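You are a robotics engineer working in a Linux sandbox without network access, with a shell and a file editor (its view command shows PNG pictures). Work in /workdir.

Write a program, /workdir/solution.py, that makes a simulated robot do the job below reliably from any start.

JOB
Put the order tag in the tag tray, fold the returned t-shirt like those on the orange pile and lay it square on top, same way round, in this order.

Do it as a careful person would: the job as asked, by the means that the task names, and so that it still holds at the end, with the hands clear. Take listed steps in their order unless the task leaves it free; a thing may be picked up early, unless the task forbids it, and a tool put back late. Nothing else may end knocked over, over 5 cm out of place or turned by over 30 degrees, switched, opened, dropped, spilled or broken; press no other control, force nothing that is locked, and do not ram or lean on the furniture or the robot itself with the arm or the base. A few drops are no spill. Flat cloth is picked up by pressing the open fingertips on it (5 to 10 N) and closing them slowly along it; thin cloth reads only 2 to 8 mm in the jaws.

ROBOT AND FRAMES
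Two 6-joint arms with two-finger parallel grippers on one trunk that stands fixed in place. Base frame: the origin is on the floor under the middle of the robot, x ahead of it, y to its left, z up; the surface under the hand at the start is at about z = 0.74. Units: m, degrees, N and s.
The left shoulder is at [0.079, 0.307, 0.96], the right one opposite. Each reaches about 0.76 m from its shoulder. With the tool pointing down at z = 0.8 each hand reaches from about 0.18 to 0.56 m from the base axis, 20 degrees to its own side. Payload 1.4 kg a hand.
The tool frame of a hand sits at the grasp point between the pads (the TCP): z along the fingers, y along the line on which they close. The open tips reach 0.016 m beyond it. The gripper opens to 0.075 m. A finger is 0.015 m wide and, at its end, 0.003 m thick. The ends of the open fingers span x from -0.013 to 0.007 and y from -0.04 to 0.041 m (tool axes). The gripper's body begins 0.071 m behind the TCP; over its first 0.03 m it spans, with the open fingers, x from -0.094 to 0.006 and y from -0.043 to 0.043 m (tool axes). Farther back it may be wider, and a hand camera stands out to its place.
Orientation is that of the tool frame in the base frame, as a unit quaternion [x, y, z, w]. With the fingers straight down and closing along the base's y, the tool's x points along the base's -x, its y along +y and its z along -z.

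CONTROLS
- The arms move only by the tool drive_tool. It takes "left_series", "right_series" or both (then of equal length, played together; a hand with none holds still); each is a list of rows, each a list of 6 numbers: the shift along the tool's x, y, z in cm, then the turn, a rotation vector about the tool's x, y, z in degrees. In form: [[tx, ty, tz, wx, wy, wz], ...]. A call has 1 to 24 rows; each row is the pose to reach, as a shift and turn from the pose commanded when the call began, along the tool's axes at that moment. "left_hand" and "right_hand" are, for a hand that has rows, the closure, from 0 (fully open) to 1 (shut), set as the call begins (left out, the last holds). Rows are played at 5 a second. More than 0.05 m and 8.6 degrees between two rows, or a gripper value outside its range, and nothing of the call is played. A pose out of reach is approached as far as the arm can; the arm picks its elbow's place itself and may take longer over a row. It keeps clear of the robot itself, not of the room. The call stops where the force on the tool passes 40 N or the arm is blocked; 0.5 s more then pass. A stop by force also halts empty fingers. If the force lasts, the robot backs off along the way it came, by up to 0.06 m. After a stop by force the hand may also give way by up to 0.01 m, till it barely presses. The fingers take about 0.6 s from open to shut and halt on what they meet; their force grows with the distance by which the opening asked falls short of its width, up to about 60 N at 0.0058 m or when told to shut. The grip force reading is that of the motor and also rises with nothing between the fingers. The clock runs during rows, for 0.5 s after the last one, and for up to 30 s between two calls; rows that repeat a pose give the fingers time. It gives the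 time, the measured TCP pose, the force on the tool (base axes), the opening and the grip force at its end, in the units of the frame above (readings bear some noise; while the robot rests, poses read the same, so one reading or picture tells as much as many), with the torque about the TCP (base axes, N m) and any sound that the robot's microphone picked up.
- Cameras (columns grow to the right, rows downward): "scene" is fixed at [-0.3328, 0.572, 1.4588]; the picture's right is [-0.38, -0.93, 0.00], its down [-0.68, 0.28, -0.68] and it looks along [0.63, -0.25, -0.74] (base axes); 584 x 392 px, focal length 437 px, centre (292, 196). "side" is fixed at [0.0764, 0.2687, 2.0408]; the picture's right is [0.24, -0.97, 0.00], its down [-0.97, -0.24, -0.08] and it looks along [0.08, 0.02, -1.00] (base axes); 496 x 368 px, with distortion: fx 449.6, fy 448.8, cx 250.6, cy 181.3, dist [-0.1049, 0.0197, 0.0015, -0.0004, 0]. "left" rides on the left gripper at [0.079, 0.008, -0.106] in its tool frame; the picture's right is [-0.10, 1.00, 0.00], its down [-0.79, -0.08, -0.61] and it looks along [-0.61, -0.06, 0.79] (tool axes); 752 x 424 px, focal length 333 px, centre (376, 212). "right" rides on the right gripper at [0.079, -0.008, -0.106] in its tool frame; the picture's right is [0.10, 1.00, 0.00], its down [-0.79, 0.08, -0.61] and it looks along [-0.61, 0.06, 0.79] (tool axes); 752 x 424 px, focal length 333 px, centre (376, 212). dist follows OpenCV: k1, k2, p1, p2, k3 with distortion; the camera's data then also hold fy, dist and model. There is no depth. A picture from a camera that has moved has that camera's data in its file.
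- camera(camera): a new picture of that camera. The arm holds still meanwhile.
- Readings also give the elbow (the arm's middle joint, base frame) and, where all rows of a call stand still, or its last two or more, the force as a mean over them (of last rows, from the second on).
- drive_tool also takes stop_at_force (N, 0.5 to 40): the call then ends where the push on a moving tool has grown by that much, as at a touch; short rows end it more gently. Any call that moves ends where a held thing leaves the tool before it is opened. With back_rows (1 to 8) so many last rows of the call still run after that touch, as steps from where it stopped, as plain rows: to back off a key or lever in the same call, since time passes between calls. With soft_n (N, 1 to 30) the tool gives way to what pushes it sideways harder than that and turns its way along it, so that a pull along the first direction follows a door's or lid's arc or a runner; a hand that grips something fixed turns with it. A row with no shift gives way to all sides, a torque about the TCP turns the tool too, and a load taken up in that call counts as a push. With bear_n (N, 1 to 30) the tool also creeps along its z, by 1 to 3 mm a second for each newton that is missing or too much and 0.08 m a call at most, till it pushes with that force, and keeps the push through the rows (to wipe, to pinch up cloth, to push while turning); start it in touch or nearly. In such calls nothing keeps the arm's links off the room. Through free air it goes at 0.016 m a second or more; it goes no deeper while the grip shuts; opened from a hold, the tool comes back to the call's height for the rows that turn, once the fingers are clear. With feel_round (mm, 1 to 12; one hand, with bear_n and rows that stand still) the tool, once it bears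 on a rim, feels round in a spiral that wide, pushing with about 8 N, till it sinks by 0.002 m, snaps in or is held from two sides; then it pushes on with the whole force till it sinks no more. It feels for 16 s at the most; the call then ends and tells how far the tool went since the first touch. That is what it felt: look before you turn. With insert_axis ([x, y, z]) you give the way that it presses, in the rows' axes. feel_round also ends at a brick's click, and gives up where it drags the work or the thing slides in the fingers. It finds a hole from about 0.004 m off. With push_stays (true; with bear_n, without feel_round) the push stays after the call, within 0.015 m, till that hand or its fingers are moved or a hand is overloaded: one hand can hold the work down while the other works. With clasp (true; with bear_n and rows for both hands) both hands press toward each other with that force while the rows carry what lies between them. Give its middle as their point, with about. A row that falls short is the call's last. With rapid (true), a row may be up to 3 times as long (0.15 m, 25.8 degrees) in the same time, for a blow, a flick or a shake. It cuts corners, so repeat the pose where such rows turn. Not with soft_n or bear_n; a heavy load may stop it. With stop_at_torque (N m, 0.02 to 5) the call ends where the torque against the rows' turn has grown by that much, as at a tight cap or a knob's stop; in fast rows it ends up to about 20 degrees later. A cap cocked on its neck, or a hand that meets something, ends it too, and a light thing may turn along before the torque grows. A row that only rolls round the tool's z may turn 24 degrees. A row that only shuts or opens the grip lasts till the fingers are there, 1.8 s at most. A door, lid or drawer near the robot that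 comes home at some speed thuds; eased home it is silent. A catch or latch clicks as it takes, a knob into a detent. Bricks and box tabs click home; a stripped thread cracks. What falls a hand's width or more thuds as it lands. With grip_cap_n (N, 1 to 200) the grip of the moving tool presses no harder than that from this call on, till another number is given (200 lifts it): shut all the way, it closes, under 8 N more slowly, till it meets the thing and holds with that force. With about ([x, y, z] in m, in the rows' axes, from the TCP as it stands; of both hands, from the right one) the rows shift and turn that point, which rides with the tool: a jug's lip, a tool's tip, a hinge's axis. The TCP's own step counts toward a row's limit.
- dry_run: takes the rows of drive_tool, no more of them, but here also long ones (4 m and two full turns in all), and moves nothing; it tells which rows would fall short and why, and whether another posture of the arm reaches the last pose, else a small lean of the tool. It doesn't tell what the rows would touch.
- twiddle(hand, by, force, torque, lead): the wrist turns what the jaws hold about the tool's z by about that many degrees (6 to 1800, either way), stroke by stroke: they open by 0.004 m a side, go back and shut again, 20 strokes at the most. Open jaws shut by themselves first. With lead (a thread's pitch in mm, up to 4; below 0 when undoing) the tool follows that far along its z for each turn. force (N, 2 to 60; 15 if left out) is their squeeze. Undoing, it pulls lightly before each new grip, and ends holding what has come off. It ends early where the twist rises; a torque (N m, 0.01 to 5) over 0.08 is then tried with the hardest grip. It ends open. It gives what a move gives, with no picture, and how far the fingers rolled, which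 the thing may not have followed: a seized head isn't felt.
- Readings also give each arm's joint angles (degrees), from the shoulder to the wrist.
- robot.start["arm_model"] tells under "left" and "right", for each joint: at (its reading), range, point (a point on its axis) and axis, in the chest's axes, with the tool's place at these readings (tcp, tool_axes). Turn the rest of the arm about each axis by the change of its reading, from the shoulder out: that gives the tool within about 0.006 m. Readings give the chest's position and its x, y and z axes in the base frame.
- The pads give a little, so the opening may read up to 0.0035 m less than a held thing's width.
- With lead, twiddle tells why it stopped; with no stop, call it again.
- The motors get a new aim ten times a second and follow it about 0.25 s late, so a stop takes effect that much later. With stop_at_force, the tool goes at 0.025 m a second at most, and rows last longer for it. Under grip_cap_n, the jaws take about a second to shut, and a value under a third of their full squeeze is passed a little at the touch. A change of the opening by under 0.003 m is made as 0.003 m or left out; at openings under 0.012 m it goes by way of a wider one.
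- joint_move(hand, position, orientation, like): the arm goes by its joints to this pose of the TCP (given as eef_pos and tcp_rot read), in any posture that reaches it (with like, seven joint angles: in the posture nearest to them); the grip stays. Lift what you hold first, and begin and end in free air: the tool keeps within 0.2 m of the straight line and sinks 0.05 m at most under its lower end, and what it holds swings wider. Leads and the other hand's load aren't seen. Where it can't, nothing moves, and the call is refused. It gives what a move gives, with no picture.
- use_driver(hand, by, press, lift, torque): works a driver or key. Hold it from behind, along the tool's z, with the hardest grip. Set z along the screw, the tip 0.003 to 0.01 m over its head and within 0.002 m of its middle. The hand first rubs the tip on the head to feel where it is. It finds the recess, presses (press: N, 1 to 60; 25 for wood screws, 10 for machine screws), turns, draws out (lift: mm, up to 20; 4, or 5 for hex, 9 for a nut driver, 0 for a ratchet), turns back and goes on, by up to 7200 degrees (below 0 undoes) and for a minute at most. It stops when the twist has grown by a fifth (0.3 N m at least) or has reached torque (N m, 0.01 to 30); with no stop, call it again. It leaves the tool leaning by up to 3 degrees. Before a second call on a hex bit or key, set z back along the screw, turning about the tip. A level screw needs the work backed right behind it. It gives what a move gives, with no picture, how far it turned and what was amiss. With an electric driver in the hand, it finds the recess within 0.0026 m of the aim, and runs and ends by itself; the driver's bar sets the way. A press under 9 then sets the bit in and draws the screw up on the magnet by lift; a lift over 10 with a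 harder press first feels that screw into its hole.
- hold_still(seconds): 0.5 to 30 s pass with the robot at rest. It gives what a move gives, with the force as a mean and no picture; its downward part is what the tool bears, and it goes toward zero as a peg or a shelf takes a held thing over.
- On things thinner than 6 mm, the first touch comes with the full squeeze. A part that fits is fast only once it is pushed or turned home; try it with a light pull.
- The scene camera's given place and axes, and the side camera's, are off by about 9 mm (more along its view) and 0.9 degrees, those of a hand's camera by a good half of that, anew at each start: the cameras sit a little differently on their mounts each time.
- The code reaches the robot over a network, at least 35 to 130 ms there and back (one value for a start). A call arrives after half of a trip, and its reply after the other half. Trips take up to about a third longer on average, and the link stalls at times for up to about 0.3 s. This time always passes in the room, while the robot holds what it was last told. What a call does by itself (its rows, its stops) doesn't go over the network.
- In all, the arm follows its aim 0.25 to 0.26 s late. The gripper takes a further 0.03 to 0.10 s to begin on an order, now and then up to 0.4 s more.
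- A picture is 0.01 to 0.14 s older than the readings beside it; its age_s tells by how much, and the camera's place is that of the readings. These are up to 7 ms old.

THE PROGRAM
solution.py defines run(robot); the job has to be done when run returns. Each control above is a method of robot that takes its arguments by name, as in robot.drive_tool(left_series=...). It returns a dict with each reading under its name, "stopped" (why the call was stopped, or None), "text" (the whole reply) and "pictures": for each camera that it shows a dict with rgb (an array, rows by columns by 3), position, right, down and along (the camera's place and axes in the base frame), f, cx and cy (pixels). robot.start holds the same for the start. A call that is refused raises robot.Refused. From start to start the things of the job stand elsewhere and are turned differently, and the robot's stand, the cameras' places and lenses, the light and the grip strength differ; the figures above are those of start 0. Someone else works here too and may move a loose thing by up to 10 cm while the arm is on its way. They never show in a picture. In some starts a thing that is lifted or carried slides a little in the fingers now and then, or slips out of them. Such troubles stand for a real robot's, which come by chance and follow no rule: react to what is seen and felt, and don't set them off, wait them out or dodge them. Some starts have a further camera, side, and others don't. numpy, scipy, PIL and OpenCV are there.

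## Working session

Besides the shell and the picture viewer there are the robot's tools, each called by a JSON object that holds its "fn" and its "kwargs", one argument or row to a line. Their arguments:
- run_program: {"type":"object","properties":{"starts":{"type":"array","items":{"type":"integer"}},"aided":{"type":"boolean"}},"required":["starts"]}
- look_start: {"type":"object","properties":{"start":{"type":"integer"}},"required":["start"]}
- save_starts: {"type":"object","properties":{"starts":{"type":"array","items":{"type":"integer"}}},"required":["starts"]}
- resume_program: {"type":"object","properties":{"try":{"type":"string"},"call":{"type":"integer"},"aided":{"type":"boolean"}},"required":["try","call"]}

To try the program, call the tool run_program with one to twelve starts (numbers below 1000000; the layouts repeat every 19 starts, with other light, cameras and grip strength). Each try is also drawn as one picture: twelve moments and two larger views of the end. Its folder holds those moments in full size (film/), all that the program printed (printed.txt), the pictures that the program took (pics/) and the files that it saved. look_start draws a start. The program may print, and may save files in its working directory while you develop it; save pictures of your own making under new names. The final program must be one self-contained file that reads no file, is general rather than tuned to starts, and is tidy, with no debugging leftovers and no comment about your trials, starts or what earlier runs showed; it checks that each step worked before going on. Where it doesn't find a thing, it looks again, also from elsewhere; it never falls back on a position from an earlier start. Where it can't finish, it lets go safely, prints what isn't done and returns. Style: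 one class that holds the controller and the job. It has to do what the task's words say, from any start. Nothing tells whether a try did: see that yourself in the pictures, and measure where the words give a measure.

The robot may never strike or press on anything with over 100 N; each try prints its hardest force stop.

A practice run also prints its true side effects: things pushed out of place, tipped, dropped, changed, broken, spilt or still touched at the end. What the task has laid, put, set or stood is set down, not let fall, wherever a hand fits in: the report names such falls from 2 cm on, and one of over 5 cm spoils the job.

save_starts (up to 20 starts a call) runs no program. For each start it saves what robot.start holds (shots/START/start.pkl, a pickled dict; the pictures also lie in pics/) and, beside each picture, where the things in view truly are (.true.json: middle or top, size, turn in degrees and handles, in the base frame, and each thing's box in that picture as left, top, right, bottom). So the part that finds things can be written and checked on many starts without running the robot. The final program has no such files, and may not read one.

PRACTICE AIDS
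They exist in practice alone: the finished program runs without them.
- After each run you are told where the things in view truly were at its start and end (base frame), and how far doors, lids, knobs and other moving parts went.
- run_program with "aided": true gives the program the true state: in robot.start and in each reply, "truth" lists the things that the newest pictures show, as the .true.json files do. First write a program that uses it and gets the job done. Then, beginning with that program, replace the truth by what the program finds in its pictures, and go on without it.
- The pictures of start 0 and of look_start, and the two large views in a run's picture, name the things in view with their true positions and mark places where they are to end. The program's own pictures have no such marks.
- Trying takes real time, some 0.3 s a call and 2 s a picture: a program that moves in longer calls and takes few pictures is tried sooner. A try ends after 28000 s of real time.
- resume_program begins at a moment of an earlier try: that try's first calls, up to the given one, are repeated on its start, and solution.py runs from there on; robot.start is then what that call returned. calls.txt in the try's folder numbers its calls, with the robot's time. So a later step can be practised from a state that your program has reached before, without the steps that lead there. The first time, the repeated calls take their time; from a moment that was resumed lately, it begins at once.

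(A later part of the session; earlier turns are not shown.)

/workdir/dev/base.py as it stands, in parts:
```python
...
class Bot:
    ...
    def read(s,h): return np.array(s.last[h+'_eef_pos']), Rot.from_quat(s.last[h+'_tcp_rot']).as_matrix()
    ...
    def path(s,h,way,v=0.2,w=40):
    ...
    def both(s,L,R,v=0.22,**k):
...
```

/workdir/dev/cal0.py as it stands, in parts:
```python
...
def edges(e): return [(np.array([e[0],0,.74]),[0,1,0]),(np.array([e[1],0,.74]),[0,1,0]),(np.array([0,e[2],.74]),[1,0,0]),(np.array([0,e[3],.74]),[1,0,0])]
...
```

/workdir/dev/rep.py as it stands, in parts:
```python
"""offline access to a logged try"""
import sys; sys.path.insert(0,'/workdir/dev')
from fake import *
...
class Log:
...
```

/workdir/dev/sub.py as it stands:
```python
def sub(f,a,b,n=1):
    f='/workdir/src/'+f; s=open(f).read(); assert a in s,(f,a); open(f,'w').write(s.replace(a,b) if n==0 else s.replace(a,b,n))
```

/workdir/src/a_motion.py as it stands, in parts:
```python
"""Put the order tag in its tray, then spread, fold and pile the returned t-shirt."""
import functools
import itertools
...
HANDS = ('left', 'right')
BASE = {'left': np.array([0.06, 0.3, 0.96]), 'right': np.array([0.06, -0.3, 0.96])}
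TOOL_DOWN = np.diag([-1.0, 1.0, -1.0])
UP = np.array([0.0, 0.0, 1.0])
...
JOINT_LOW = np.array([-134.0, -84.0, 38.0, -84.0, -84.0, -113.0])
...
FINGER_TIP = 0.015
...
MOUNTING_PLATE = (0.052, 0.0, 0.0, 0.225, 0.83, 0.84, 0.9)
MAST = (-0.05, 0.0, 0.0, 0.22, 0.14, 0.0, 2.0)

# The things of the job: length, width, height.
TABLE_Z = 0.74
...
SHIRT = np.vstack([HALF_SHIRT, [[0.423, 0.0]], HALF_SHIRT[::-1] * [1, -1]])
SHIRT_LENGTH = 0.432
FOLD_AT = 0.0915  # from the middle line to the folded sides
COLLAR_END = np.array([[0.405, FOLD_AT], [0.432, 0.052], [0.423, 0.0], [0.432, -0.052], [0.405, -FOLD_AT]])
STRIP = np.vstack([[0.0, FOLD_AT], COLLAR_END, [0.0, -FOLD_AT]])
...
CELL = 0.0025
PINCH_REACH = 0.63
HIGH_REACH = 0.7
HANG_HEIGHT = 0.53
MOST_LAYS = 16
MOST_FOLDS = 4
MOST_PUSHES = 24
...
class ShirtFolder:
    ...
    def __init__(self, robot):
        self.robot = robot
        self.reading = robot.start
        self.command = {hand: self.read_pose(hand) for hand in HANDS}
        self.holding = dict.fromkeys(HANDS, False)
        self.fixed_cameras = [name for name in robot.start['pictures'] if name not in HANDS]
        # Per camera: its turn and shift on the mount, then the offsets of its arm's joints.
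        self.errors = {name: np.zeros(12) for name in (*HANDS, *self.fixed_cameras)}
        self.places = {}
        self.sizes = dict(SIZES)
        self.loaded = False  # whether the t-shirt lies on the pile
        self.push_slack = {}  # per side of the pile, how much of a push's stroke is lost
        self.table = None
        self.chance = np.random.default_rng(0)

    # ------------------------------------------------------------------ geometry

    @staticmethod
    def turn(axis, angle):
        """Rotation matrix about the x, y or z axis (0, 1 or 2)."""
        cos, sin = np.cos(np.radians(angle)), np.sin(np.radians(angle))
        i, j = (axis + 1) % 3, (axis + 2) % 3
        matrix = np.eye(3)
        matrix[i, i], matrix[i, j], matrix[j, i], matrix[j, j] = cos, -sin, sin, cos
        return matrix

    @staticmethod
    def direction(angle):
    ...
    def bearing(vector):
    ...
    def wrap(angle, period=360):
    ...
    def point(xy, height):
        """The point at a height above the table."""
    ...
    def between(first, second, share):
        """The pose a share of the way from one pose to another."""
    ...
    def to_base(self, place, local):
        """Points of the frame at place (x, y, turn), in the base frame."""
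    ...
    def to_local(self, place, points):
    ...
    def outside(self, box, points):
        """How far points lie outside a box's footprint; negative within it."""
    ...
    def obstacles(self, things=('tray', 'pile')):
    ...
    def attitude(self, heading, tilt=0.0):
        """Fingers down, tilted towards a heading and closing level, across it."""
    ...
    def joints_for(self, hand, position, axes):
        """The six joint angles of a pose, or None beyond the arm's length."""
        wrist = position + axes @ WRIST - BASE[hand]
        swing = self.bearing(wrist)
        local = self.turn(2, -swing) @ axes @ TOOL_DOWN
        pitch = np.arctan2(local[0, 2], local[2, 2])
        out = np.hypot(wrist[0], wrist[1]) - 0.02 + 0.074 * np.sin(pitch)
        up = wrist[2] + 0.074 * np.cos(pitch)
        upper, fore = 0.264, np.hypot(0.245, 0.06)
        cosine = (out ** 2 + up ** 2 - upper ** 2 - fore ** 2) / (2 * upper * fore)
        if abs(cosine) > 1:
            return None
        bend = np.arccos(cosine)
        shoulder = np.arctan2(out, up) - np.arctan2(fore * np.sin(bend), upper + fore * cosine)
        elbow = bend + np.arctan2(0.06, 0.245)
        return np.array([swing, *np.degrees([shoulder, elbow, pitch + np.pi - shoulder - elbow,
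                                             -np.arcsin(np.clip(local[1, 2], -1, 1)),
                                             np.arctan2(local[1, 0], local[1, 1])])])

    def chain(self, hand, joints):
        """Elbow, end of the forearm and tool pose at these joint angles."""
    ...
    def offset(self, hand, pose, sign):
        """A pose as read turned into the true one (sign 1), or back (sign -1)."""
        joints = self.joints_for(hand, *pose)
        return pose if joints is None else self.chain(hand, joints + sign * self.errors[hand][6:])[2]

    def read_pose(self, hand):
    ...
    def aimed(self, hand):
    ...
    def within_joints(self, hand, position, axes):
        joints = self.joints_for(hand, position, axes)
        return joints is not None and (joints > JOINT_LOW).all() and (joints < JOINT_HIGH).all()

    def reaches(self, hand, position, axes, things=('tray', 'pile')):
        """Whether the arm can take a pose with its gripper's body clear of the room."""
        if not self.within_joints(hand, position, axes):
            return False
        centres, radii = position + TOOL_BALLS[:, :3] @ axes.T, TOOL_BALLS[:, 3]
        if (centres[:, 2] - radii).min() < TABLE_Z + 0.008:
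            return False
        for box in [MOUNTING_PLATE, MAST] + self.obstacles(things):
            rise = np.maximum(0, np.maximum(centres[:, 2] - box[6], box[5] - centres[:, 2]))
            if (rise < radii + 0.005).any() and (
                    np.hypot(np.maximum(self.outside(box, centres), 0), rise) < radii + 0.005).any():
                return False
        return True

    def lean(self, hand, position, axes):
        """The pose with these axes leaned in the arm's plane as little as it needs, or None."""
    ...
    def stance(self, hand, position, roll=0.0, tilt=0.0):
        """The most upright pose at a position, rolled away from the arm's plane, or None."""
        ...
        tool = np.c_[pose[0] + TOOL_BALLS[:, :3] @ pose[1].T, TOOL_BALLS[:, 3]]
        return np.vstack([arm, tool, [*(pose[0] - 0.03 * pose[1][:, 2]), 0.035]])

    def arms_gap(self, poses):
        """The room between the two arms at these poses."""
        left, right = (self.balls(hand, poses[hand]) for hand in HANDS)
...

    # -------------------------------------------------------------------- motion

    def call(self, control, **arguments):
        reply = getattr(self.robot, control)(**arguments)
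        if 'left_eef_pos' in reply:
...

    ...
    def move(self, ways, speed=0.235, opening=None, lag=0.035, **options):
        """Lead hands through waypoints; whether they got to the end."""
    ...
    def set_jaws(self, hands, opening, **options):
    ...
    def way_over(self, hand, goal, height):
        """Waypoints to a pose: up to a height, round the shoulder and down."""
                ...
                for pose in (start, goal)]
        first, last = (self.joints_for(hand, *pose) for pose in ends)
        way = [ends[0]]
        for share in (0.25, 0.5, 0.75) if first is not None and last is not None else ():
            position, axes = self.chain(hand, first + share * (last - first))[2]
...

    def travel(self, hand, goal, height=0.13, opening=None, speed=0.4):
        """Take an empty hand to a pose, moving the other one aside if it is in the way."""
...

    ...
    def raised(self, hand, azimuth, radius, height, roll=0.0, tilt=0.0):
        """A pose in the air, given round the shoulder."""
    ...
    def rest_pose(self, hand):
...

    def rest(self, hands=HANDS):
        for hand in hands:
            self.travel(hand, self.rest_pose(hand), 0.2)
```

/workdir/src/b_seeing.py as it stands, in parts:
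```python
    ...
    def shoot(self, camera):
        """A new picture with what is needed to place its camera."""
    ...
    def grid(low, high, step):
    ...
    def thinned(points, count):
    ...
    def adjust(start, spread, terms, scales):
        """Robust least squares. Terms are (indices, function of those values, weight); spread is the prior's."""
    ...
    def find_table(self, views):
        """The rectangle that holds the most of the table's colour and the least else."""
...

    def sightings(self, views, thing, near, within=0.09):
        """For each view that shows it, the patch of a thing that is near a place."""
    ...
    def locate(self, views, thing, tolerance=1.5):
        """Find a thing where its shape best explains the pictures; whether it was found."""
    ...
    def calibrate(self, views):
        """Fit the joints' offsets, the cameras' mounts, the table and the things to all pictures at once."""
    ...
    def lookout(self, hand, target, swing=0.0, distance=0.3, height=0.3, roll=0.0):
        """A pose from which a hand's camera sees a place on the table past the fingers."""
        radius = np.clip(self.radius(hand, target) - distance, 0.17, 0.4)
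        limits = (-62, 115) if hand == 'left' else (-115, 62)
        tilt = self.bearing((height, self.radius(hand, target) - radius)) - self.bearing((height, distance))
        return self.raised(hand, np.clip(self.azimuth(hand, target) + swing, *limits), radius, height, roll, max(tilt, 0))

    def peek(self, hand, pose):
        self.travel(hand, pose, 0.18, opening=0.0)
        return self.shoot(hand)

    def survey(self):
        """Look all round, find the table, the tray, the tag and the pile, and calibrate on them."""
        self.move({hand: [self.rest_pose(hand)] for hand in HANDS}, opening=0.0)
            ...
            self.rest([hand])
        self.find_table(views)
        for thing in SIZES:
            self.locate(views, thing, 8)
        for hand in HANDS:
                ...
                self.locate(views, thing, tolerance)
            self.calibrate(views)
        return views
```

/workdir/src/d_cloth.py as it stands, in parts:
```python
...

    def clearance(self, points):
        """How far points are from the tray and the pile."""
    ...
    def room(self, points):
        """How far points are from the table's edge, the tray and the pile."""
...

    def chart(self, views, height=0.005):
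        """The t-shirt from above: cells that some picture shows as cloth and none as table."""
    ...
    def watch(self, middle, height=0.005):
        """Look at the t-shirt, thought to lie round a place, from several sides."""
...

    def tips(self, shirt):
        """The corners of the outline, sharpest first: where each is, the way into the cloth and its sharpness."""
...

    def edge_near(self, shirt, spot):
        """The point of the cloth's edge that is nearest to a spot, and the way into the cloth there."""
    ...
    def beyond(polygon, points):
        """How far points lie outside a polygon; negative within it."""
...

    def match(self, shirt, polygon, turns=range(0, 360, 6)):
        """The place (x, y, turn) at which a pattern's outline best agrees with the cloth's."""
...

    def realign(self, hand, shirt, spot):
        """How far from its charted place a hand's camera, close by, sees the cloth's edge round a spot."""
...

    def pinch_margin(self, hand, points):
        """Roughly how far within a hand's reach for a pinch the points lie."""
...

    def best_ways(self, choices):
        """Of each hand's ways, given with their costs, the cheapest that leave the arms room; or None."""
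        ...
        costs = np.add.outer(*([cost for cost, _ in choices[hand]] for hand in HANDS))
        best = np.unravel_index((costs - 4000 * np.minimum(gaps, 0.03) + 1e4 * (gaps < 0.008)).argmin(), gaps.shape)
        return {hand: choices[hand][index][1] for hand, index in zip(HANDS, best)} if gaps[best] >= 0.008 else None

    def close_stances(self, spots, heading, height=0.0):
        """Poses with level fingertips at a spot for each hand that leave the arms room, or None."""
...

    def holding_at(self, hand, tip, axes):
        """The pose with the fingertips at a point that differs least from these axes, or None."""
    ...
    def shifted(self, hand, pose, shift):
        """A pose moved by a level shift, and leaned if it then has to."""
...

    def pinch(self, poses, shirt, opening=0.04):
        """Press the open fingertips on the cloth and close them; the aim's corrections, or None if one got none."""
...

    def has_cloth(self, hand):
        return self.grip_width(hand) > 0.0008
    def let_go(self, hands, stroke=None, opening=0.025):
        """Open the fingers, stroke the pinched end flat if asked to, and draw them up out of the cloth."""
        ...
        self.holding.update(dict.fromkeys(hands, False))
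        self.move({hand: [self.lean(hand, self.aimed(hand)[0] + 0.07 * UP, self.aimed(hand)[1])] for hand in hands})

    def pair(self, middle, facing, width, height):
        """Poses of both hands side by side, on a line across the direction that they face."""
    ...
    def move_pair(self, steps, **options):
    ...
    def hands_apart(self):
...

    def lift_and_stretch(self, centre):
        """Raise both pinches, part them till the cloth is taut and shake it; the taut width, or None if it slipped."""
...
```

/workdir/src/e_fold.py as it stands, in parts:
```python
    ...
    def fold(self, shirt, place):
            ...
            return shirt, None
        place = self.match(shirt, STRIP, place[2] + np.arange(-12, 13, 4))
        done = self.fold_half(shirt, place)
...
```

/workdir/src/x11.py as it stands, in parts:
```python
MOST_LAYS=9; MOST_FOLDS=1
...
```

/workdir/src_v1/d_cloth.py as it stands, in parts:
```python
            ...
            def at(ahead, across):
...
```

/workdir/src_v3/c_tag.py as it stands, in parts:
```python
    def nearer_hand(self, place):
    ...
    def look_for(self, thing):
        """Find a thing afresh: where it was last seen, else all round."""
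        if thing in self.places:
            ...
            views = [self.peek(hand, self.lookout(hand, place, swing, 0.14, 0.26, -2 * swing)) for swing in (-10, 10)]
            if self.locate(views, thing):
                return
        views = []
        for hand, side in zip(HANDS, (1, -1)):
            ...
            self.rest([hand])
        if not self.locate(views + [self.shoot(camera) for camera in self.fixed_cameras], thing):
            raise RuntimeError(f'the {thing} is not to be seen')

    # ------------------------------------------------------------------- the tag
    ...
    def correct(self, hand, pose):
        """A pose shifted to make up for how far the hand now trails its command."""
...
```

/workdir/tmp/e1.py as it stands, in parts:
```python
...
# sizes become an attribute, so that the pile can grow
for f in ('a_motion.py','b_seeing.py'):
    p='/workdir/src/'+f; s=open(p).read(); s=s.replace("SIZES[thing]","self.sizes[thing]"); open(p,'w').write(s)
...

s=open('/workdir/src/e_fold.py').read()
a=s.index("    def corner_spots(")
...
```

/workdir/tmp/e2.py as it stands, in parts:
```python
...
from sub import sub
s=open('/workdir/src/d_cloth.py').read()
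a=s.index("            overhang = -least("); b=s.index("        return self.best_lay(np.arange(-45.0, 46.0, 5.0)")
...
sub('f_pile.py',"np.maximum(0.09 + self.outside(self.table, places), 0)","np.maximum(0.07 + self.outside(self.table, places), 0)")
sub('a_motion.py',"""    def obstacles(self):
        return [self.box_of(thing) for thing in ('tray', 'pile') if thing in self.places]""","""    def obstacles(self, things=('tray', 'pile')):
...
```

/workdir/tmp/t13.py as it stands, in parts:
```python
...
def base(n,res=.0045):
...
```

View /workdir/tmp/m.png

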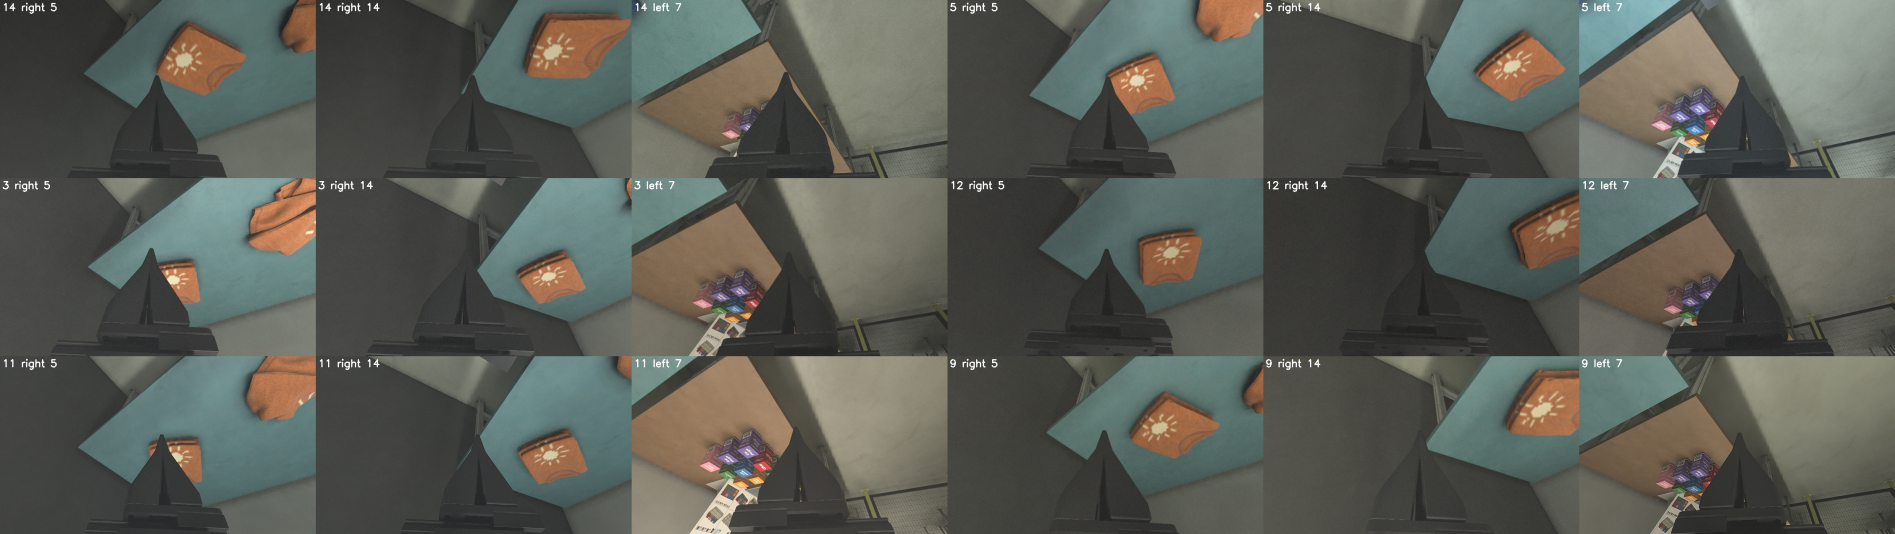

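```bash
cd /workdir; cp -r src src_v4; cd dev; cat > ../tmp/e3.py <<'E'
import sys; sys.path.insert(0,'/workdir/dev')
from sub import sub
f='a_motion.py'
sub(f,"""MAST = (-0.05, 0.0, 0.0, 0.22, 0.14, 0.0, 2.0)
""","""MAST = (-0.05, 0.0, 0.0, 0.22, 0.14, 0.0, 2.0)
ARM_FEET = [(*base[:2], 0.0, 0.13, 0.13, 0.84, 1.02) for base in BASE.values()]
""")
sub(f,"""        self.table = None
""","""        self.table = None
        self.fixtures = [MOUNTING_PLATE, MAST, *ARM_FEET]
""")
sub(f,'''"""The six joint angles of a pose, or None beyond the arm's length."""''','''"""The six joint angles of a pose; beyond the arm's length, those of the stretched arm."""''')
sub(f,"""        cosine = (out ** 2 + up ** 2 - upper ** 2 - fore ** 2) / (2 * upper * fore)
        if abs(cosine) > 1:
            return None
""","""        cosine = min(1.0, max(-1.0, (out ** 2 + up ** 2 - upper ** 2 - fore ** 2) / (2 * upper * fore)))
""")
sub(f,"""        joints = self.joints_for(hand, *pose)
        return pose if joints is None else self.chain(hand, joints + sign * self.errors[hand][6:])[2]
""","""        return self.chain(hand, self.joints_for(hand, *pose) + sign * self.errors[hand][6:])[2]
""")
sub(f,"""        joints = self.joints_for(hand, position, axes)
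        return joints is not None and (joints > JOINT_LOW)""","""        joints = self.joints_for(hand, position, axes) - self.errors[hand][6:]
        return (joints > JOINT_LOW)""")
sub(f,"for box in [MOUNTING_PLATE, MAST] + self.obstacles(things):","for box in self.fixtures + self.obstacles(things):")
sub(f,"""    # -------------------------------------------------------------------- motion
""",'''    def least_gap(self, ways):
        """The least room between the arms while they follow their waypoints; one with a single one stays there."""
        count = max(map(len, ways.values()))
        ways = {hand: way + way[-1:] * (count - len(way)) for hand, way in ways.items()}
        return min(self.arms_gap({hand: self.between(way[leg], way[leg + 1], share) for hand, way in ways.items()})
                   for leg in range(count - 1) for share in (0.25, 0.5, 0.75, 1.0))

    # -------------------------------------------------------------------- motion
''')
sub(f,"""        first, last = (self.joints_for(hand, *pose) for pose in ends)
        way = [ends[0]]
        for share in (0.25, 0.5, 0.75) if first is not None and last is not None else ():""","""        first, last = (self.joints_for(hand, *pose) for pose in ends)
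        way = [ends[0]]
        for share in (0.25, 0.5, 0.75):""")
s=open('/workdir/src/'+f).read(); i=s.index('    def travel('); j=s.index('    @staticmethod\n    def other(')
s=s[:i]+'''    def gap_on_way(self, hand, way, still):
        """The least room that a hand's way leaves to the other arm, which stays at a pose."""
        return self.least_gap({hand: [self.aimed(hand), *way], self.other(hand): [still]})

    def travel(self, hand, goal, height=0.13, opening=None, speed=0.4, make_way=True):
        """Take an empty hand to a pose, moving the other one aside if it is in the way."""
        if goal is None:
            raise RuntimeError('a place is out of reach')
        other = self.other(hand)
        for _ in range(2):
            way = self.way_over(hand, goal, height)
            if make_way and self.gap_on_way(hand, way, self.aimed(other)) < 0.04:
                self.move({other: self.way_over(other, self.rest_pose(other), 0.2)}, speed)
            if self.move({hand: way}, speed, opening):
                return
        raise RuntimeError('an arm is held up on its way')

    def raise_hands(self, hands, rise):
        poses = {hand: self.aimed(hand) for hand in hands}
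        return self.move({hand: [self.lean(hand, position + rise * UP, axes) or (position + rise * UP, axes)]
                          for hand, (position, axes) in poses.items()})

    def part_arms(self):
        """Swing the arms away from each other till they have room."""
        for _ in range(4):
            poses = {hand: self.aimed(hand) for hand in HANDS}
            if self.arms_gap(poses) > 0.05:
                return
            self.move({hand: [self.chain(hand, self.joints_for(hand, *poses[hand]) + [swing, 0, 0, 0, 0, 0])[2]]
                       for hand, swing in zip(HANDS, (5, -5))}, 0.15)

'''+s[j:]
s=s.replace('''    def rest(self, hands=HANDS):
        for hand in hands:
            self.travel(hand, self.rest_pose(hand), 0.2)
''','''    def rest(self, hands=HANDS):
        self.part_arms()
        for hand in sorted(hands, key=lambda hand: -self.gap_on_way(
                hand, self.way_over(hand, self.rest_pose(hand), 0.2), self.aimed(self.other(hand)))):
            self.travel(hand, self.rest_pose(hand), 0.2)
''')
open('/workdir/src/'+f,'w').write(s)

f='b_seeing.py'
sub(f,'''    def sightings(self''','''    def wall(self):
        """A box for the wall at the table's right end, with a margin for the forearm."""
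        turn = self.table[2] + 90 * (self.table[4] > self.table[3])
        left = self.direction(turn) * np.sign(self.direction(turn)[1])
        return (*(self.table[:2] - (max(self.table[3:]) / 2 + 0.47) * left), turn, 1.0, 4.0, 0.0, 3.0)

    def sightings(self''')
s=open('/workdir/src/'+f).read(); i=s.index("        radius = np.clip(self.radius(hand, target) - distance, 0.17, 0.4)"); j=s.index('    def peek(')
s=s[:i]+'''        limits = (-62, 115) if hand == 'left' else (-115, 62)
        azimuth, far = np.clip(self.azimuth(hand, target) + swing, *limits), self.radius(hand, target)
        for radius in np.arange(np.clip(far - distance, 0.17, 0.4), 0.16, -0.03):
            tilt = self.bearing((height, far - radius)) - self.bearing((height, distance))
            pose = self.raised(hand, azimuth, radius, height, roll, max(tilt, 0))
            if pose:
                return pose
        return self.rest_pose(hand)

'''+s[j:]
open('/workdir/src/'+f,'w').write(s)
sub(f,"""        self.find_table(views)
""","""        self.find_table(views)
        self.fixtures = [*ROBOT_PARTS, self.wall()]
""")
sub(f,"""            self.calibrate(views)
        return views""","""            self.calibrate(views)
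        self.fixtures = [*ROBOT_PARTS, self.wall()]
        return views""")
sub(f,'''        """Find a thing afresh: where it was last seen, else all round."""''','''        """Find a thing afresh, where it was last seen or else all round; the pictures that show it."""''')
sub(f,"""            if self.locate(views, thing):
                return
""","""            if self.locate(views, thing):
                return views
""")
sub(f,"""        if not self.locate(views + [self.shoot(camera) for camera in self.fixed_cameras], thing):
            raise RuntimeError(f'the {thing} is not to be seen')
""","""        views += [self.shoot(camera) for camera in self.fixed_cameras]
        if not self.locate(views, thing):
            raise RuntimeError(f'the {thing} is not to be seen')
        return views
""")
f='a_motion.py'
sub(f,"""MAST = (-0.05, 0.0, 0.0, 0.22, 0.14, 0.0, 2.0)
ARM_FEET = [(*base[:2], 0.0, 0.13, 0.13, 0.84, 1.02) for base in BASE.values()]
""","""MAST = (-0.05, 0.0, 0.0, 0.22, 0.14, 0.0, 2.0)
ROBOT_PARTS = [MOUNTING_PLATE, MAST, *((*base[:2], 0.0, 0.13, 0.13, 0.84, 1.02) for base in BASE.values())]
""")
sub(f,"self.fixtures = [MOUNTING_PLATE, MAST, *ARM_FEET]","self.fixtures = ROBOT_PARTS")
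E
python ../tmp/e3.py; python - <<'E'
from rep import *
for d in sorted(glob.glob('/workdir/runs/032_*'))+sorted(glob.glob('/workdir/runs/013_*')):
    try: b=Log(d,-1).b; print(d[-12:],b.table,'ends',b.table[1]-b.table[4]/2,b.table[1]+b.table[4]/2,'near',b.table[0]-b.table[3]/2)
    except Exception as e: print(d,e)
E
```

```text
/032_start10 [ 0.574 -0.064 -1.634  0.688  1.304] ends -0.71604092796791 0.5882353188888872 near 0.23034592544955745
/032_start11 [ 0.566 -0.268 -1.644  0.694  1.308] ends -0.9217375448744685 0.3865424996313604 near 0.21905508861286782
/032_start12 [ 0.581 -0.147 -0.196  0.694  1.304] ends -0.7987962121012195 0.5047369070638703 near 0.23356367113116705
/032_start13 [ 0.579 -0.136  1.065  0.694  1.3  ] ends -0.7862011382867371 0.5141825311027328 near 0.23227658608590773
/032_start14 [ 0.564 -0.141  0.378  0.685  1.3  ] ends -0.7911725253204985 0.5084956677430278 near 0.22139732465880563
/032_start17 [ 0.547 -0.046  0.704  0.695  1.309] ends -0.7002169798241891 0.6086363691599259 near 0.19938811339838608
s/032_start2 [ 0.521 -0.112 -1.562  0.687  1.306] ends -0.7645983911040869 0.541106651546578 near 0.1775825247575099
s/032_start3 [ 0.617 -0.212 -0.856  0.694  1.314] ends -0.8694761163449364 0.4446962697827138 near 0.2694285373817371
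s/032_start4 [ 0.568 -0.182 -3.148  0.684  1.312] ends -0.8380897507812901 0.4743336500179276 near 0.2256625291278906
s/032_start5 [ 0.562 -0.247 -0.02   0.683  1.301] ends -0.8972701297034633 0.4034347556377739 near 0.22040924959868202
s/032_start8 [ 0.572 -0.04   0.889  0.684  1.304] ends -0.6923026531098896 0.6116616441676236 near 0.22974521347696153
s/032_start9 [ 0.627 -0.149  0.005  0.696  1.303] ends -0.800438795803642 0.5029556875781399 near 0.27884284944078447
s/013_start1 [  0.42   -0.474 -43.159   0.708   1.319] ends -1.133421854122738 0.18570161125732343 near 0.06596008467323361
/013_start14 [ 0.564 -0.141  0.345  0.685  1.301] ends -0.791411461885501 0.5092470153911293 near 0.2213640015823527
/013_start16 [ 0.567 -0.162 -1.537  0.691  1.308] ends -0.8164262983386683 0.49173452561786135 near 0.2211873793630928
s/013_start2 [ 0.52  -0.112 -1.5    0.688  1.307] ends -0.7655253567029862 0.541231938373396 near 0.17616046308331373
s/013_start3 [ 0.616 -0.214 -0.996  0.696  1.313] ends -0.8708868968531741 0.44219621514431073 near 0.26807961192717217
s/013_start5 [ 0.562 -0.245  0.052  0.682  1.3  ] ends -0.8956121483499836 0.40464690771618816 near 0.22095048040046722
s/013_start7 [  0.467   0.339 -45.782   1.308   0.697] ends -0.009611130882377583 0.6877364960554209 near -0.18696698744482587
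s/013_start8 [ 0.572 -0.038  1.108  0.685  1.306] ends -0.6912647648930432 0.6148389479726255 near 0.2298154012047507Traceback (most recent call last):
  File "/workdir/dev/../tmp/e3.py", line 113, in <module>
    sub(f,'''        """Find a thing afresh: where it was last seen, else all round."""''','''        """Find a thing afresh, where it was last seen or else all round; the pictures that show it."""''')
    ~~~^^^^^^^^^^^^^^^^^^^^^^^^^^^^^^^^^^^^^^^^^^^^^^^^^^^^^^^^^^^^^^^^^^^^^^^^^^^^^^^^^^^^^^^^^^^^^^^^^^^^^^^^^^^^^^^^^^^^^^^^^^^^^^^^^^^^^^^^^^^^^^^^^^^^^^^^^^^^^^^^^^^^^^^^^^^^^^^^^^^^^^^^^^^^^^^^^^
  File "/workdir/dev/sub.py", line 2, in sub
    f='/workdir/src/'+f; s=open(f).read(); assert a in s,(f,a); open(f,'w').write(s.replace(a,b) if n==0 else s.replace(a,b,n))
                                                  ^^^^^^
AssertionError: ('/workdir/src/b_seeing.py', '        """Find a thing afresh: where it was last seen, else all round."""')
```

```bash
cd /workdir/dev; grep -n "def look_for\|def nearer_hand" ../src/*.py; python - <<'E'
s=open('/workdir/tmp/e3.py').read(); i=s.index("sub(f,'''        \"\"\"Find a thing afresh")
exec("import sys; sys.path.insert(0,'/workdir/dev')\nfrom sub import sub\nf='c_tag.py'\n"+s[i:])
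E
cat > ../tmp/e4.py <<'E'
import sys; sys.path.insert(0,'/workdir/dev')
from sub import sub
f='d_cloth.py'; P='/workdir/src/'+f; s=open(P).read()
def cut(a,b,new):
    global s
    i=s.index(a); j=s.index(b,i) if b else len(s); s=s[:i]+new+s[j:]
cut('    def clearance(','    def chart(','''    def clearance(self, points, things=('tray', 'pile')):
        """How far points are from things."""
        return np.minimum.reduce([np.ones(np.shape(points)[:-1]), *(self.outside(box, points) for box in self.obstacles(things))])

    def room(self, points, things=('tray', 'pile')):
        """How far points are from the table's edge and from things."""
        return np.minimum(-self.outside(self.table, points), self.clearance(points, things))

''')
cut('    def tips(','    def edge_near(','''    @staticmethod
    def tip(shirt, spot):
        """A point of the outline, with the way into the cloth and the share of cloth round it."""
        near = shirt['points'][np.linalg.norm(shirt['points'] - spot, axis=1) < 0.04]
        inward = near.mean(axis=0) - spot
        return {'at': spot, 'inward': inward / np.linalg.norm(inward), 'cover': len(near) * CELL ** 2 / (np.pi * 0.04 ** 2)}

    def tips(self, shirt):
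        """The corners of the outline, sharpest first."""
        found = []
        for tip in sorted((self.tip(shirt, spot) for spot in shirt['outline'][::2]), key=lambda tip: tip['cover']):
            if tip['cover'] < 0.4 and all(np.linalg.norm(tip['at'] - other['at']) > 0.06 for other in found):
                found.append(tip)
        return found

''')
cut('    def match(','    def realign(','''    def fit(self, shirt, polygon, place):
        """The place (x, y, turn), near a given one, at which a pattern's outline best agrees with the cloth's."""
        outline = self.thinned(shirt['outline'], 250)
        terms = [(np.arange(3), lambda place: 1000 * self.beyond(polygon, self.to_local(place, outline)), 0.05)]
        return self.adjust(place, np.array([0.02, 0.02, 5]), terms, np.geomspace(15, 5, 6))

    @staticmethod
    def sun_on(shirt):
        """Where the print is, if most of it shows; else None."""
        return np.median(shirt['print'], axis=0) if len(shirt['print']) * CELL ** 2 > 0.002 else None

    def recognise(self, shirt):
        """The place of the hem's middle and the way to the collar, for cloth that lies more or less open."""
        step, centre = 4 * CELL, np.array([0.21, 0.0])
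        window = self.grid((-0.4, -0.4), (0.405, 0.405), step) + centre
        body = self.beyond(BODY, window) / step
        whole = np.minimum(self.beyond(SHIRT, window) / step, body)
        # Cloth counts for a place within the pattern and against it outside, most of all near the hem's edges.
        worth = np.select([whole > 0, body > 0, window[..., 0] > 0.25], [np.maximum(0.5 - 0.8 * whole, -2), 0.6, 0.7], 1.0)
        worth = (worth - 2 * body * np.exp(-body ** 2 / 4) * (window[..., 0] < 0.18)).astype(np.float32)
        cloth = cv2.resize(shirt['mask'].astype(np.float32), None, fx=0.25, fy=0.25, interpolation=cv2.INTER_AREA)
        spots, sun = shirt['grid'][0, 0] + step * (self.grid((0, 0), cloth.shape, 1) + 0.375), self.sun_on(shirt)
        best = (-np.inf, None)
        for turn in range(0, 360, 6):
            turned = cv2.warpAffine(worth, cv2.getRotationMatrix2D((40, 40), turn, 1), worth.shape,
                                    borderMode=cv2.BORDER_REPLICATE)
            score = cv2.filter2D(cloth, -1, turned, borderType=cv2.BORDER_CONSTANT)
            if sun is not None:
                misses = np.linalg.norm(spots + self.to_base((0, 0, turn), SHIRT_SUN - centre) - sun, axis=-1)
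                score = score + 150 / (1 + (misses / 0.03) ** 2)
            if score.max() > best[0]:
                best = score.max(), np.r_[self.to_base((*spots.reshape(-1, 2)[score.argmax()], turn), -centre), turn]
        return best[1]

    def corners(self, shirt, place):
        """The tips that stand for the hem's ends and the sleeves, in turn round the cloth, each with a cost for doubt."""
        local, found = self.to_local(place, shirt['outline']), []
        for side, part in ((-1, 'hem'), (-1, 'sleeve'), (1, 'sleeve'), (1, 'hem')):
            corner, outward, slack = ((0.0, 0.155), (-1.0, 1.0), 0.025) if part == 'hem' else ((0.31, 0.21), (0.3, 1.0), 0.045)
            index = (local * [1, side] @ outward).argmax()
            doubt = max(0.0, np.linalg.norm(local[index] * [1, side] - corner) / slack - 1)
            found.append({**self.tip(shirt, shirt['outline'][index]), 'part': part, 'doubt': 0.6 * doubt})
        return found

''')
cut('    def pinch_margin(','    def best_ways(','''    def pinch_margin(self, hand, points, things=('tray', 'pile')):
        """Roughly how far within a hand's reach for a pinch the points lie."""
        radius = self.radius(hand, points)
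        return np.minimum.reduce([PINCH_REACH - radius, radius - 0.18, self.outside(MOUNTING_PLATE, points) - 0.075,
                                  -self.outside(self.table, points) - 0.01, self.clearance(points, things) - 0.045])

    def pinch_choices(self, hand, spot, heading):
        """All poses with level fingertips at a spot, best first, each with a cost for leaning and for its heading."""
        if self.room(spot, ['pile']) < 0.008 or self.clearance(spot, ['tray']) < 0.04:
            return []
        azimuth, choices = self.azimuth(hand, spot), []
        for swing, tilt in itertools.product(range(-105, 106, 15), range(-28, 45, 8)):
            axes = self.attitude(azimuth + swing, tilt)
            pose = self.point(spot, 0) - FINGER_TIP * axes[:, 2], axes
            if all(self.reaches(hand, pose[0] + rise * UP, axes) for rise in (-0.004, 0.04)):
                choices.append((abs(self.wrap(azimuth + swing - heading, 180)) + abs(tilt) + 0.1 * abs(swing), pose))
        return sorted(choices, key=lambda choice: choice[0])

''')
s=s.replace("np.minimum(gaps, 0.03) + 1e4 * (gaps < 0.008)","np.minimum(gaps, 0.04) + 1e4 * (gaps < ARMS_GAP)").replace("if gaps[best] >= 0.008 else None","if gaps[best] >= ARMS_GAP else None")
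cut('    def close_stances(','    def holding_at(','')
cut('    def pinch(','    def has_cloth(','''    def hover(self, poses, opening):
        """Take empty hands to poses near each other, one after the other."""
        if len(poses) == 1:
            self.travel(*next(iter(poses.items())), 0.1, opening)
            return
        second = max(poses, key=lambda hand: self.gap_on_way(hand, self.way_over(hand, poses[hand], 0.1),
                                                             poses[self.other(hand)]))
        self.travel(self.other(second), poses[self.other(second)], 0.1, opening)
        self.travel(second, poses[second], 0.1, opening, make_way=False)

    def close_on_cloth(self, aims, force):
        """Come down on the cloth, bear on it and shut the fingers."""
        self.move({hand: [(position + 0.014 * UP, axes)] for hand, (position, axes) in aims.items()}, 0.12)
        self.move({hand: [self.correct(hand, (position + 0.005 * UP, axes))] for hand, (position, axes) in aims.items()}, 0.1)
        self.holding.update(dict.fromkeys(aims, True))
        light = list(aims)
        for _ in range(4):
            self.move({hand: [self.aimed(hand)] * 3 for hand in light}, bear_n=force)
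            light = [hand for hand in light if self.reading[hand + '_wrist_force'][2] < 4]
            if not light:
                break
        self.set_jaws(aims, 0.0, bear_n=force, grip_cap_n=60)

    def pinch(self, poses, shirt, opening=0.04):
        """Pinch the cloth at a pose for each hand; the corrections of the aims, or None if one got none."""
        self.hover({hand: self.lean(hand, position + 0.05 * UP, axes) for hand, (position, axes) in poses.items()}, opening)
        shifts = {hand: self.realign(hand, shirt, position[:2]) for hand, (position, _) in poses.items()}
        if max(map(np.linalg.norm, shifts.values())) > 0.035:
            return None
        for attempt in range(3):
            aims = {}
            for hand, (position, axes) in poses.items():
                inward = shirt['middle'] - position[:2]
                # Leaning fingers slide forward as they bear down, so they start a little short.
                aims[hand] = self.shifted(hand, (position, axes), shifts[hand] - 0.018 * axes[:2, 2]
                                          + 0.005 * attempt * inward / np.linalg.norm(inward))
            self.close_on_cloth(aims, 6 + attempt)
            poses = {hand: pose for hand, pose in poses.items() if not self.has_cloth(hand)}
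            if not poses:
                return shifts
            self.move({hand: [(aims[hand][0] + 0.025 * UP, aims[hand][1])] for hand in poses}, 0.12)
            self.set_jaws(poses, opening + 0.008 * (attempt + 1))
        return None

''')
s=s.replace("""        self.move({hand: [self.lean(hand, self.aimed(hand)[0] + 0.07 * UP, self.aimed(hand)[1])] for hand in hands})

    def pair(""","""        self.raise_hands(hands, 0.07)

    def set_down(self):
        """Lower whatever cloth the hands hold on a free part of the table, and let go."""
        hands = [hand for hand in HANDS if self.holding[hand] and self.has_cloth(hand)
                 and self.aimed(hand)[0][2] > TABLE_Z + 0.16]
        self.part_arms()
        if len(hands) == 2:
            end = self.plan_lay(0.3, 0.2, 0.15)
            self.lay_out(min(self.hands_apart(), 0.45), end, 0.2)
        elif hands:
            hand = hands[0]
            self.let_go([self.other(hand)])
            self.travel(self.other(hand), self.rest_pose(self.other(hand)), 0.2, make_way=False)
            self.trail(hand, [])
        self.let_go(HANDS)

    def pair(""")
cut('    def lift_and_stretch(',None,'''    def hanging_place(self):
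        """Where the hands hold the cloth up: ahead of the robot, well over the table."""
        spots = np.c_[np.full(41, 0.44), np.linspace(-0.2, 0.2, 41)]
        return spots[(np.minimum(self.room(spots), 0.16) - 0.1 * np.abs(spots[:, 1])).argmax()]

    def plan_lift(self, poses, centre):
        """Waypoints that raise two pinches and turn them square to the robot without the arms' meeting; or None."""
        left, right = (poses[hand][0][:2] for hand in HANDS)
        middle, facing = (left + right) / 2, self.wrap(self.bearing(left - right) - 90)
        width, high, best = max(0.22, np.linalg.norm(left - right) - 0.02), self.hanging_place(), (ARMS_GAP, None)
        for turns, heights in (((0.8, 0.45), (0.22, 0.38)), ((0.6, 0.25), (0.14, 0.3)), ((0.55, 0.1), (0.07, 0.15))):
            steps = [self.pair((middle + centre) / 2, turns[0] * facing, width, heights[0]),
                     self.pair((centre + high) / 2, turns[1] * facing, width, heights[1]),
                     self.pair(high, 0.0, width, HANG_HEIGHT)]
            ways = {hand: [(position, axes), self.lean(hand, position + 0.04 * UP, axes),
                           *(step[hand] for step in steps if all(step.values()))] for hand, (position, axes) in poses.items()}
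            gap = all(steps[-1].values()) and min(self.least_gap(ways), 0.04)
            if gap > best[0]:
                best = gap, {hand: way[1:] for hand, way in ways.items()}
        return best[1]

    def lift_and_stretch(self, ways):
        """Raise both pinches, part them till the cloth is taut and shake it; the taut width, or None if it slipped."""
        high, width = self.hanging_place(), np.linalg.norm(ways['left'][-1][0] - ways['right'][-1][0])
        if not self.move(ways):
            return None
        while width - self.hands_apart() < 0.015:
            width += 0.035
            if width > 0.6 or not self.move_pair([(high, 0.0, width, HANG_HEIGHT)]):
                return None
        width = self.hands_apart() - 0.012
        shaken = self.move_pair([(high, 0.0, width, HANG_HEIGHT - dip) for dip in (0, 0.09, 0, 0.09, 0, 0)], speed=0.6)
        return width if shaken and all(map(self.has_cloth, HANDS)) else None

    def best_lay(self, facings, rate):
        """The best rating of a lay and its end (x, y, facing); rate gets a function from the lay's frame to the base's."""
        ends = self.grid((0.1, -0.5), (0.72, 0.5), 0.01).reshape(-1, 2)
        scores = np.array([rate(lambda ahead, across: ends + self.to_base((0, 0, facing), (ahead, across)), facing)
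                           - 1e-4 * abs(facing) for facing in facings])
        facing, end = np.unravel_index(scores.argmax(), scores.shape)
        return scores.max(), np.array([*ends[end], facings[facing]])

    def plan_lay(self, width, depth, margin=0.03, hem=None):
        """Where the hands end that lay cloth ahead of them, or behind them, so that its far tips can be pinched next;
        or the hem's ends, if the hem hangs from a hand."""
        def rate(at, facing):
            room = np.minimum.reduce([self.room(at(ahead, across)) for ahead in np.linspace(0, depth, 5)
                                      for across in np.linspace(-1, 1, 7) * (0.02 + (width + ahead / depth * (0.33 - width)) / 2)])
            reach = np.minimum.reduce([part for hand, side in SIDES.items() for part in (
                self.pinch_margin(hand, at(0, side * width / 2), ()) + 0.02,
                -self.outside(self.table, at(0, side * width / 2)) - margin,
                HIGH_REACH - self.radius(hand, at(depth, side * width / 2)))])
            if hem is None:
                wanted = [(hand, depth - 0.02, side * 0.135) for hand, side in SIDES.items()]
            else:
                across = SIDES[hem] * (width / 2 - 0.01)
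                wanted = [(hem, max(depth - 0.04, 0), across), (self.other(hem), min(depth + 0.04, 0), across)]
            onward = np.minimum(*(self.pinch_margin(hand, at(ahead, across)) for hand, ahead, across in wanted))
            return (np.minimum(room, 0.03) + 3 * np.minimum(reach, 0.0) + 0.5 * np.minimum(onward, 0.04)
                    + 1.5 * np.minimum(onward, 0.01) + 5e-4 * min(SIDES.get(hem, 0) * facing, 30))
        return self.best_lay(np.arange(-60.0, 61.0, 7.5), rate)[1]

    def plan_final_lay(self, things=('tray', 'pile')):
        """A rating of the best lay for folding, by the hem and with the collar towards the robot, and its end."""
        def rate(at, _):
            def least(measure, alongs, acrosses):
                return np.minimum.reduce([measure(at(-along, across)) for along in alongs for across in acrosses])

            def inside(points):
                return -self.outside(self.table, points)
            body = least(lambda points: self.clearance(points, things), np.linspace(-0.02, 0.38, 6), np.linspace(-0.157, 0.157, 5))
            sleeves = least(lambda points: self.room(points, things), (0.23, 0.31), (-0.22, 0.22))
            lying = np.minimum(least(inside, (0, 0.38), (-0.09, 0.09)) - 0.015, least(inside, (0.32,), (0,)) - 0.07)
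            near = least(lambda points: self.outside(MOUNTING_PLATE, points) - 0.05, (0.41,), (-0.075, 0.075))
            far = np.minimum.reduce([reach - self.radius(hand, at(along, side * across)) for hand, side in SIDES.items()
                                     for reach, along, across in ((PINCH_REACH, -0.005, 0.146), (0.68, 0.015, 0.06),
                                                                  (PINCH_REACH, -0.38, 0.075))])
            return (np.minimum(body - 0.045, 0) + 0.3 * np.minimum(sleeves - 0.02, 0) + np.minimum(lying, 0)
                    + 2 * np.minimum(near, 0) + 2 * np.minimum(far, 0)
                    + 0.15 * np.minimum(far, 0.03) + 0.1 * np.minimum(np.minimum(near, lying), 0.04))
        return self.best_lay(np.arange(-45.0, 46.0, 5.0), rate)

    @staticmethod
    def descent(run, length):
        """Distances from the end and heights by which a hand lays down cloth that hangs from it."""
        return [(run, length + 0.02), *np.linspace((run - 0.012, min(run, length) - 0.01), (0.025, 0.028), 6), (0.0, 0.02)]

    def lay_out(self, width, end, depth):
        """Lay the hanging cloth so that it ends ahead of the hands by a depth, or behind them if that is negative."""
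        way, length = np.sign(depth) * self.direction(end[2]), abs(depth)
        run = max([run for run in np.arange(0.1, length + 0.02, 0.01)
                   if all(self.pair(end[:2] + (run + 0.01) * way, end[2], width, length + 0.02).values())], default=0.1)
        if not self.move_pair([(end[:2] + run * way, end[2], width, HANG_HEIGHT - 0.04)], speed=0.15):
            return False
        self.call('hold_still', seconds=1.0)
        if not self.move_pair([(end[:2] + along * way, end[2], width, height) for along, height in self.descent(run, length)],
                              speed=0.18):
            return False
        self.let_go(HANDS, {hand: [self.shifted(hand, self.aimed(hand), -0.025 * way)] for hand in HANDS})
        return True

    def holds(self, shirt, place, tried):
        """Ways to hold the t-shirt by two tips, most promising first: the tips, the kind of hold and how to lay it."""
        options = [(4 - 3 * min(np.linalg.norm(left['at'] - right['at']), 0.3) + left['cover'] + right['cover'],
                    (left, right), 'any') for left, right in itertools.permutations(self.tips(shirt), 2)]
        corners = self.corners(shirt, place) if shirt['area'] > HEAP_AREA else []
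        for index, step in itertools.product(range(len(corners)), (1, -1)):
            left, right = corners[index], corners[(index + step) % 4]
            # Taken clockwise, the side that lies on top hangs towards the robot.
            back_shows = (step == -1) == (self.sun_on(shirt) is None)
            kind = left['part'], right['part'], back_shows
            options.append((LAYS_LEFT.get(kind, 1.15) + left['doubt'] + right['doubt'] + 0.4 * tried[kind], (left, right), kind))
        ranked = []
        for cost, (left, right), kind in options:
            across = self.wrap(self.bearing(left['at'] - right['at']) - 90)
            if abs(across) < 115 and np.linalg.norm(left['at'] - right['at']) > 0.16:
                ranked.append((cost + 0.3 * (across / 90) ** 2 + 0.15 * self.chance.random(), (left, right), across, kind))
        return [option[1:] for option in sorted(ranked, key=lambda option: option[0])]

    def plan_grasp(self, shirt, place, tried):
        """The best hold that the hands can take: its kind, the poses for pinching and the way up; or None."""
        for tips, across, kind in self.holds(shirt, place, tried):
            choices = {}
            for hand, tip in zip(HANDS, tips):
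                spots = (tip['at'] + inset * tip['inward'] for inset in (0.022, 0.034, 0.046))
                choices[hand] = next(filter(None, (self.pinch_choices(hand, spot, 0.5 * across) for spot in spots)), [])
            ways = self.best_ways({hand: [(cost, [pose]) for cost, pose in choice] for hand, choice in choices.items()})
            poses = ways and {hand: way[0] for hand, way in ways.items()}
            lift = poses and self.plan_lift(poses, shirt['middle'])
            if lift:
                return kind, poses, lift
        return None

    def trail(self, hand, way):
        """Lead the hand that holds the cloth along a way, then lay the cloth in a line where both can take its ends."""
        middles = self.grid((0.15, -0.5), (0.65, 0.5), 0.02).reshape(-1, 2)
        best = (-np.inf, None)
        for angle in np.arange(20.0, 161.0, 10.0):
            half = 0.2 * self.direction(angle)
            room = np.minimum.reduce([self.room(middles + share * half) for share in np.linspace(-1, 1, 9)]) - 0.08
            reach = np.minimum(self.pinch_margin('left', middles + half), self.pinch_margin('right', middles - half))
            score = np.minimum(room, 0.05) + 2 * np.minimum(reach, 0.08) - 1e-4 * abs(angle - 90) - 0.05 * np.abs(middles[:, 1])
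            if score.max() > best[0]:
                best = score.max(), (middles[score.argmax()] - half, middles[score.argmax()] + half)
        start, end = best[1] if hand == 'left' else best[1][::-1]
        way = [*way, (start, 0.52), *((end + share * (start - end), 0.025 + 0.45 * share ** 0.9) for share in np.linspace(1, 0, 7))]
        self.move({hand: [pose for pose in (self.stance(hand, self.point(*step)) for step in way) if pose]})
        self.let_go([hand])

    def fetch(self, shirt):
        """Lift the t-shirt with one hand, by a tip if one can be had, and lay it before both."""
        tips = [tip['at'] + 0.022 * tip['inward'] for tip in self.tips(shirt)]
        for spot in [*self.chance.permutation(tips), *self.chance.permutation(shirt['points'])[:100]]:
            hand = self.nearer_hand(spot)
            choices = self.pinch_margin(hand, spot) > 0 and self.pinch_choices(hand, spot, self.azimuth(hand, spot))
            if choices:
                if self.pinch({hand: choices[0][1]}, shirt):
                    self.trail(hand, [(spot, 0.07), ((spot + shirt['middle']) / 2, 0.25), (shirt['middle'], 0.45)])
                return
        raise RuntimeError('the t-shirt is out of reach')

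    def lies_flat(self, shirt, place):
        """Whether the t-shirt lies face down with its collar towards the robot and its body spread out."""
        local = self.to_local(place, shirt['outline'])
        body = (local[:, 0] < 0.2) | (np.abs(local[:, 1]) < 0.1)
        return (np.percentile(np.abs(self.beyond(SHIRT, local[body])), 90) < 0.02 and shirt['area'] > 0.115
                and abs(self.wrap(place[2])) > 120 and len(shirt['print']) * CELL ** 2 < 0.0008)

    def shake_out(self, shirt, place, tried):
        """Lift the t-shirt and lay it again, more open than it was; whether that was the lay for folding."""
        grasp = self.plan_grasp(shirt, place, tried)
        if grasp is None:
            self.fetch(shirt)
            return False
        kind, poses, lift = grasp
        tried[kind] += 1
        width = self.pinch(poses, shirt) and self.lift_and_stretch(lift)
        if not width:
            return False
        if kind == ('hem', 'hem', True) and width < 0.335:
            return self.lay_out(width, self.plan_final_lay()[1], -0.42)
        if kind != 'any' and kind[0] != kind[1] and 0.3 < width < 0.42:
            # Held by a side, it is laid face up, so that the hem's ends then come into the proper hands.
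            depth = 0.34 if kind[2] else -0.34
            self.lay_out(width, self.plan_lay(width, depth, hem=HANDS[kind.index('hem')]), depth)
        else:
            depth, margin = (0.33, 0.03) if shirt['area'] > HEAP_AREA else (0.25, 0.12)
            self.lay_out(width, self.plan_lay(width, depth, margin), depth)
        return False

    def spread(self, shirt):
        """Lay the t-shirt flat, face down, with its collar towards the robot; its chart and its place."""
        tried, place = collections.Counter(), self.recognise(shirt)
        for _ in range(MOST_LAYS):
            final = self.shake_out(shirt, place, tried)
            if any(self.holding.values()):
                self.set_down()
            shirt = self.watch(self.hanging_place())
            place = self.recognise(shirt)
            if final and self.lies_flat(shirt, self.fit(shirt, SHIRT, place)):
                return shirt, self.fit(shirt, SHIRT, place)
        raise RuntimeError('the t-shirt is not spread out')
''')
open(P,'w').write(s)
f='a_motion.py'
sub(f,"import functools","import collections\nimport functools")
sub(f,"BASE = {","SIDES = {'left': 1, 'right': -1}\nBASE = {")
sub(f,"SHIRT_LENGTH = 0.432\n","""BODY = np.array([[0.0, 0.155], [0.36, 0.155], [0.42, 0.07], [0.42, -0.07], [0.36, -0.155], [0.0, -0.155]])
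SHIRT_SUN = np.array([0.258, 0.0])
HEAP_AREA = 0.065
# Lays that a hold is from the one for folding, by what the left and right hands have and whether the back faces the robot.
LAYS_LEFT = {('hem', 'hem', True): 0.0, ('sleeve', 'sleeve', False): 1.0,
             ('sleeve', 'sleeve', True): 2.2, ('hem', 'hem', False): 2.5}
""")
sub(f,"HANG_HEIGHT = 0.53\n","HANG_HEIGHT = 0.53\nARMS_GAP = 0.015\n")
sub('e_fold.py',"self.match(shirt, STRIP, place[2] + np.arange(-12, 13, 4))","self.fit(shirt, STRIP, place)")
E
python ../tmp/e4.py; grep -n "SHIRT_LENGTH\|pinch_stance\|close_stances" ../src/[a-h]_*.py; cd ..; ./mk.sh src/x11.py
```

```text
../src/c_tag.py:2:    def nearer_hand(self, place):
../src/c_tag.py:5:    def look_for(self, thing):
../src/a_motion.py:44:SHIRT_LENGTH = 0.432
../src/d_cloth.py:140:    def pinch_stance(self, hand, spot, heading=None, height=0.0):
../src/d_cloth.py:174:    def close_stances(self, spots, heading, height=0.0):
../src/d_cloth.py:359:            poses = self.close_stances(spots, 0.5 * across)
../src/d_cloth.py:389:                           and self.pinch_stance(hand, spot)), (None, None))
../src/d_cloth.py:393:        if self.pinch({hand: self.pinch_stance(hand, spot)}, shirt):  File "/workdir/dev/../tmp/e4.py", line 145
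    def pair(""","""        self.raise_hands(hands, 0.07)
                 ^^^^^^^^^^^^^^^^^^^^^^^^^^^^^^^^^^^^^^^^
SyntaxError: invalid syntax. Perhaps you forgot a comma?
```

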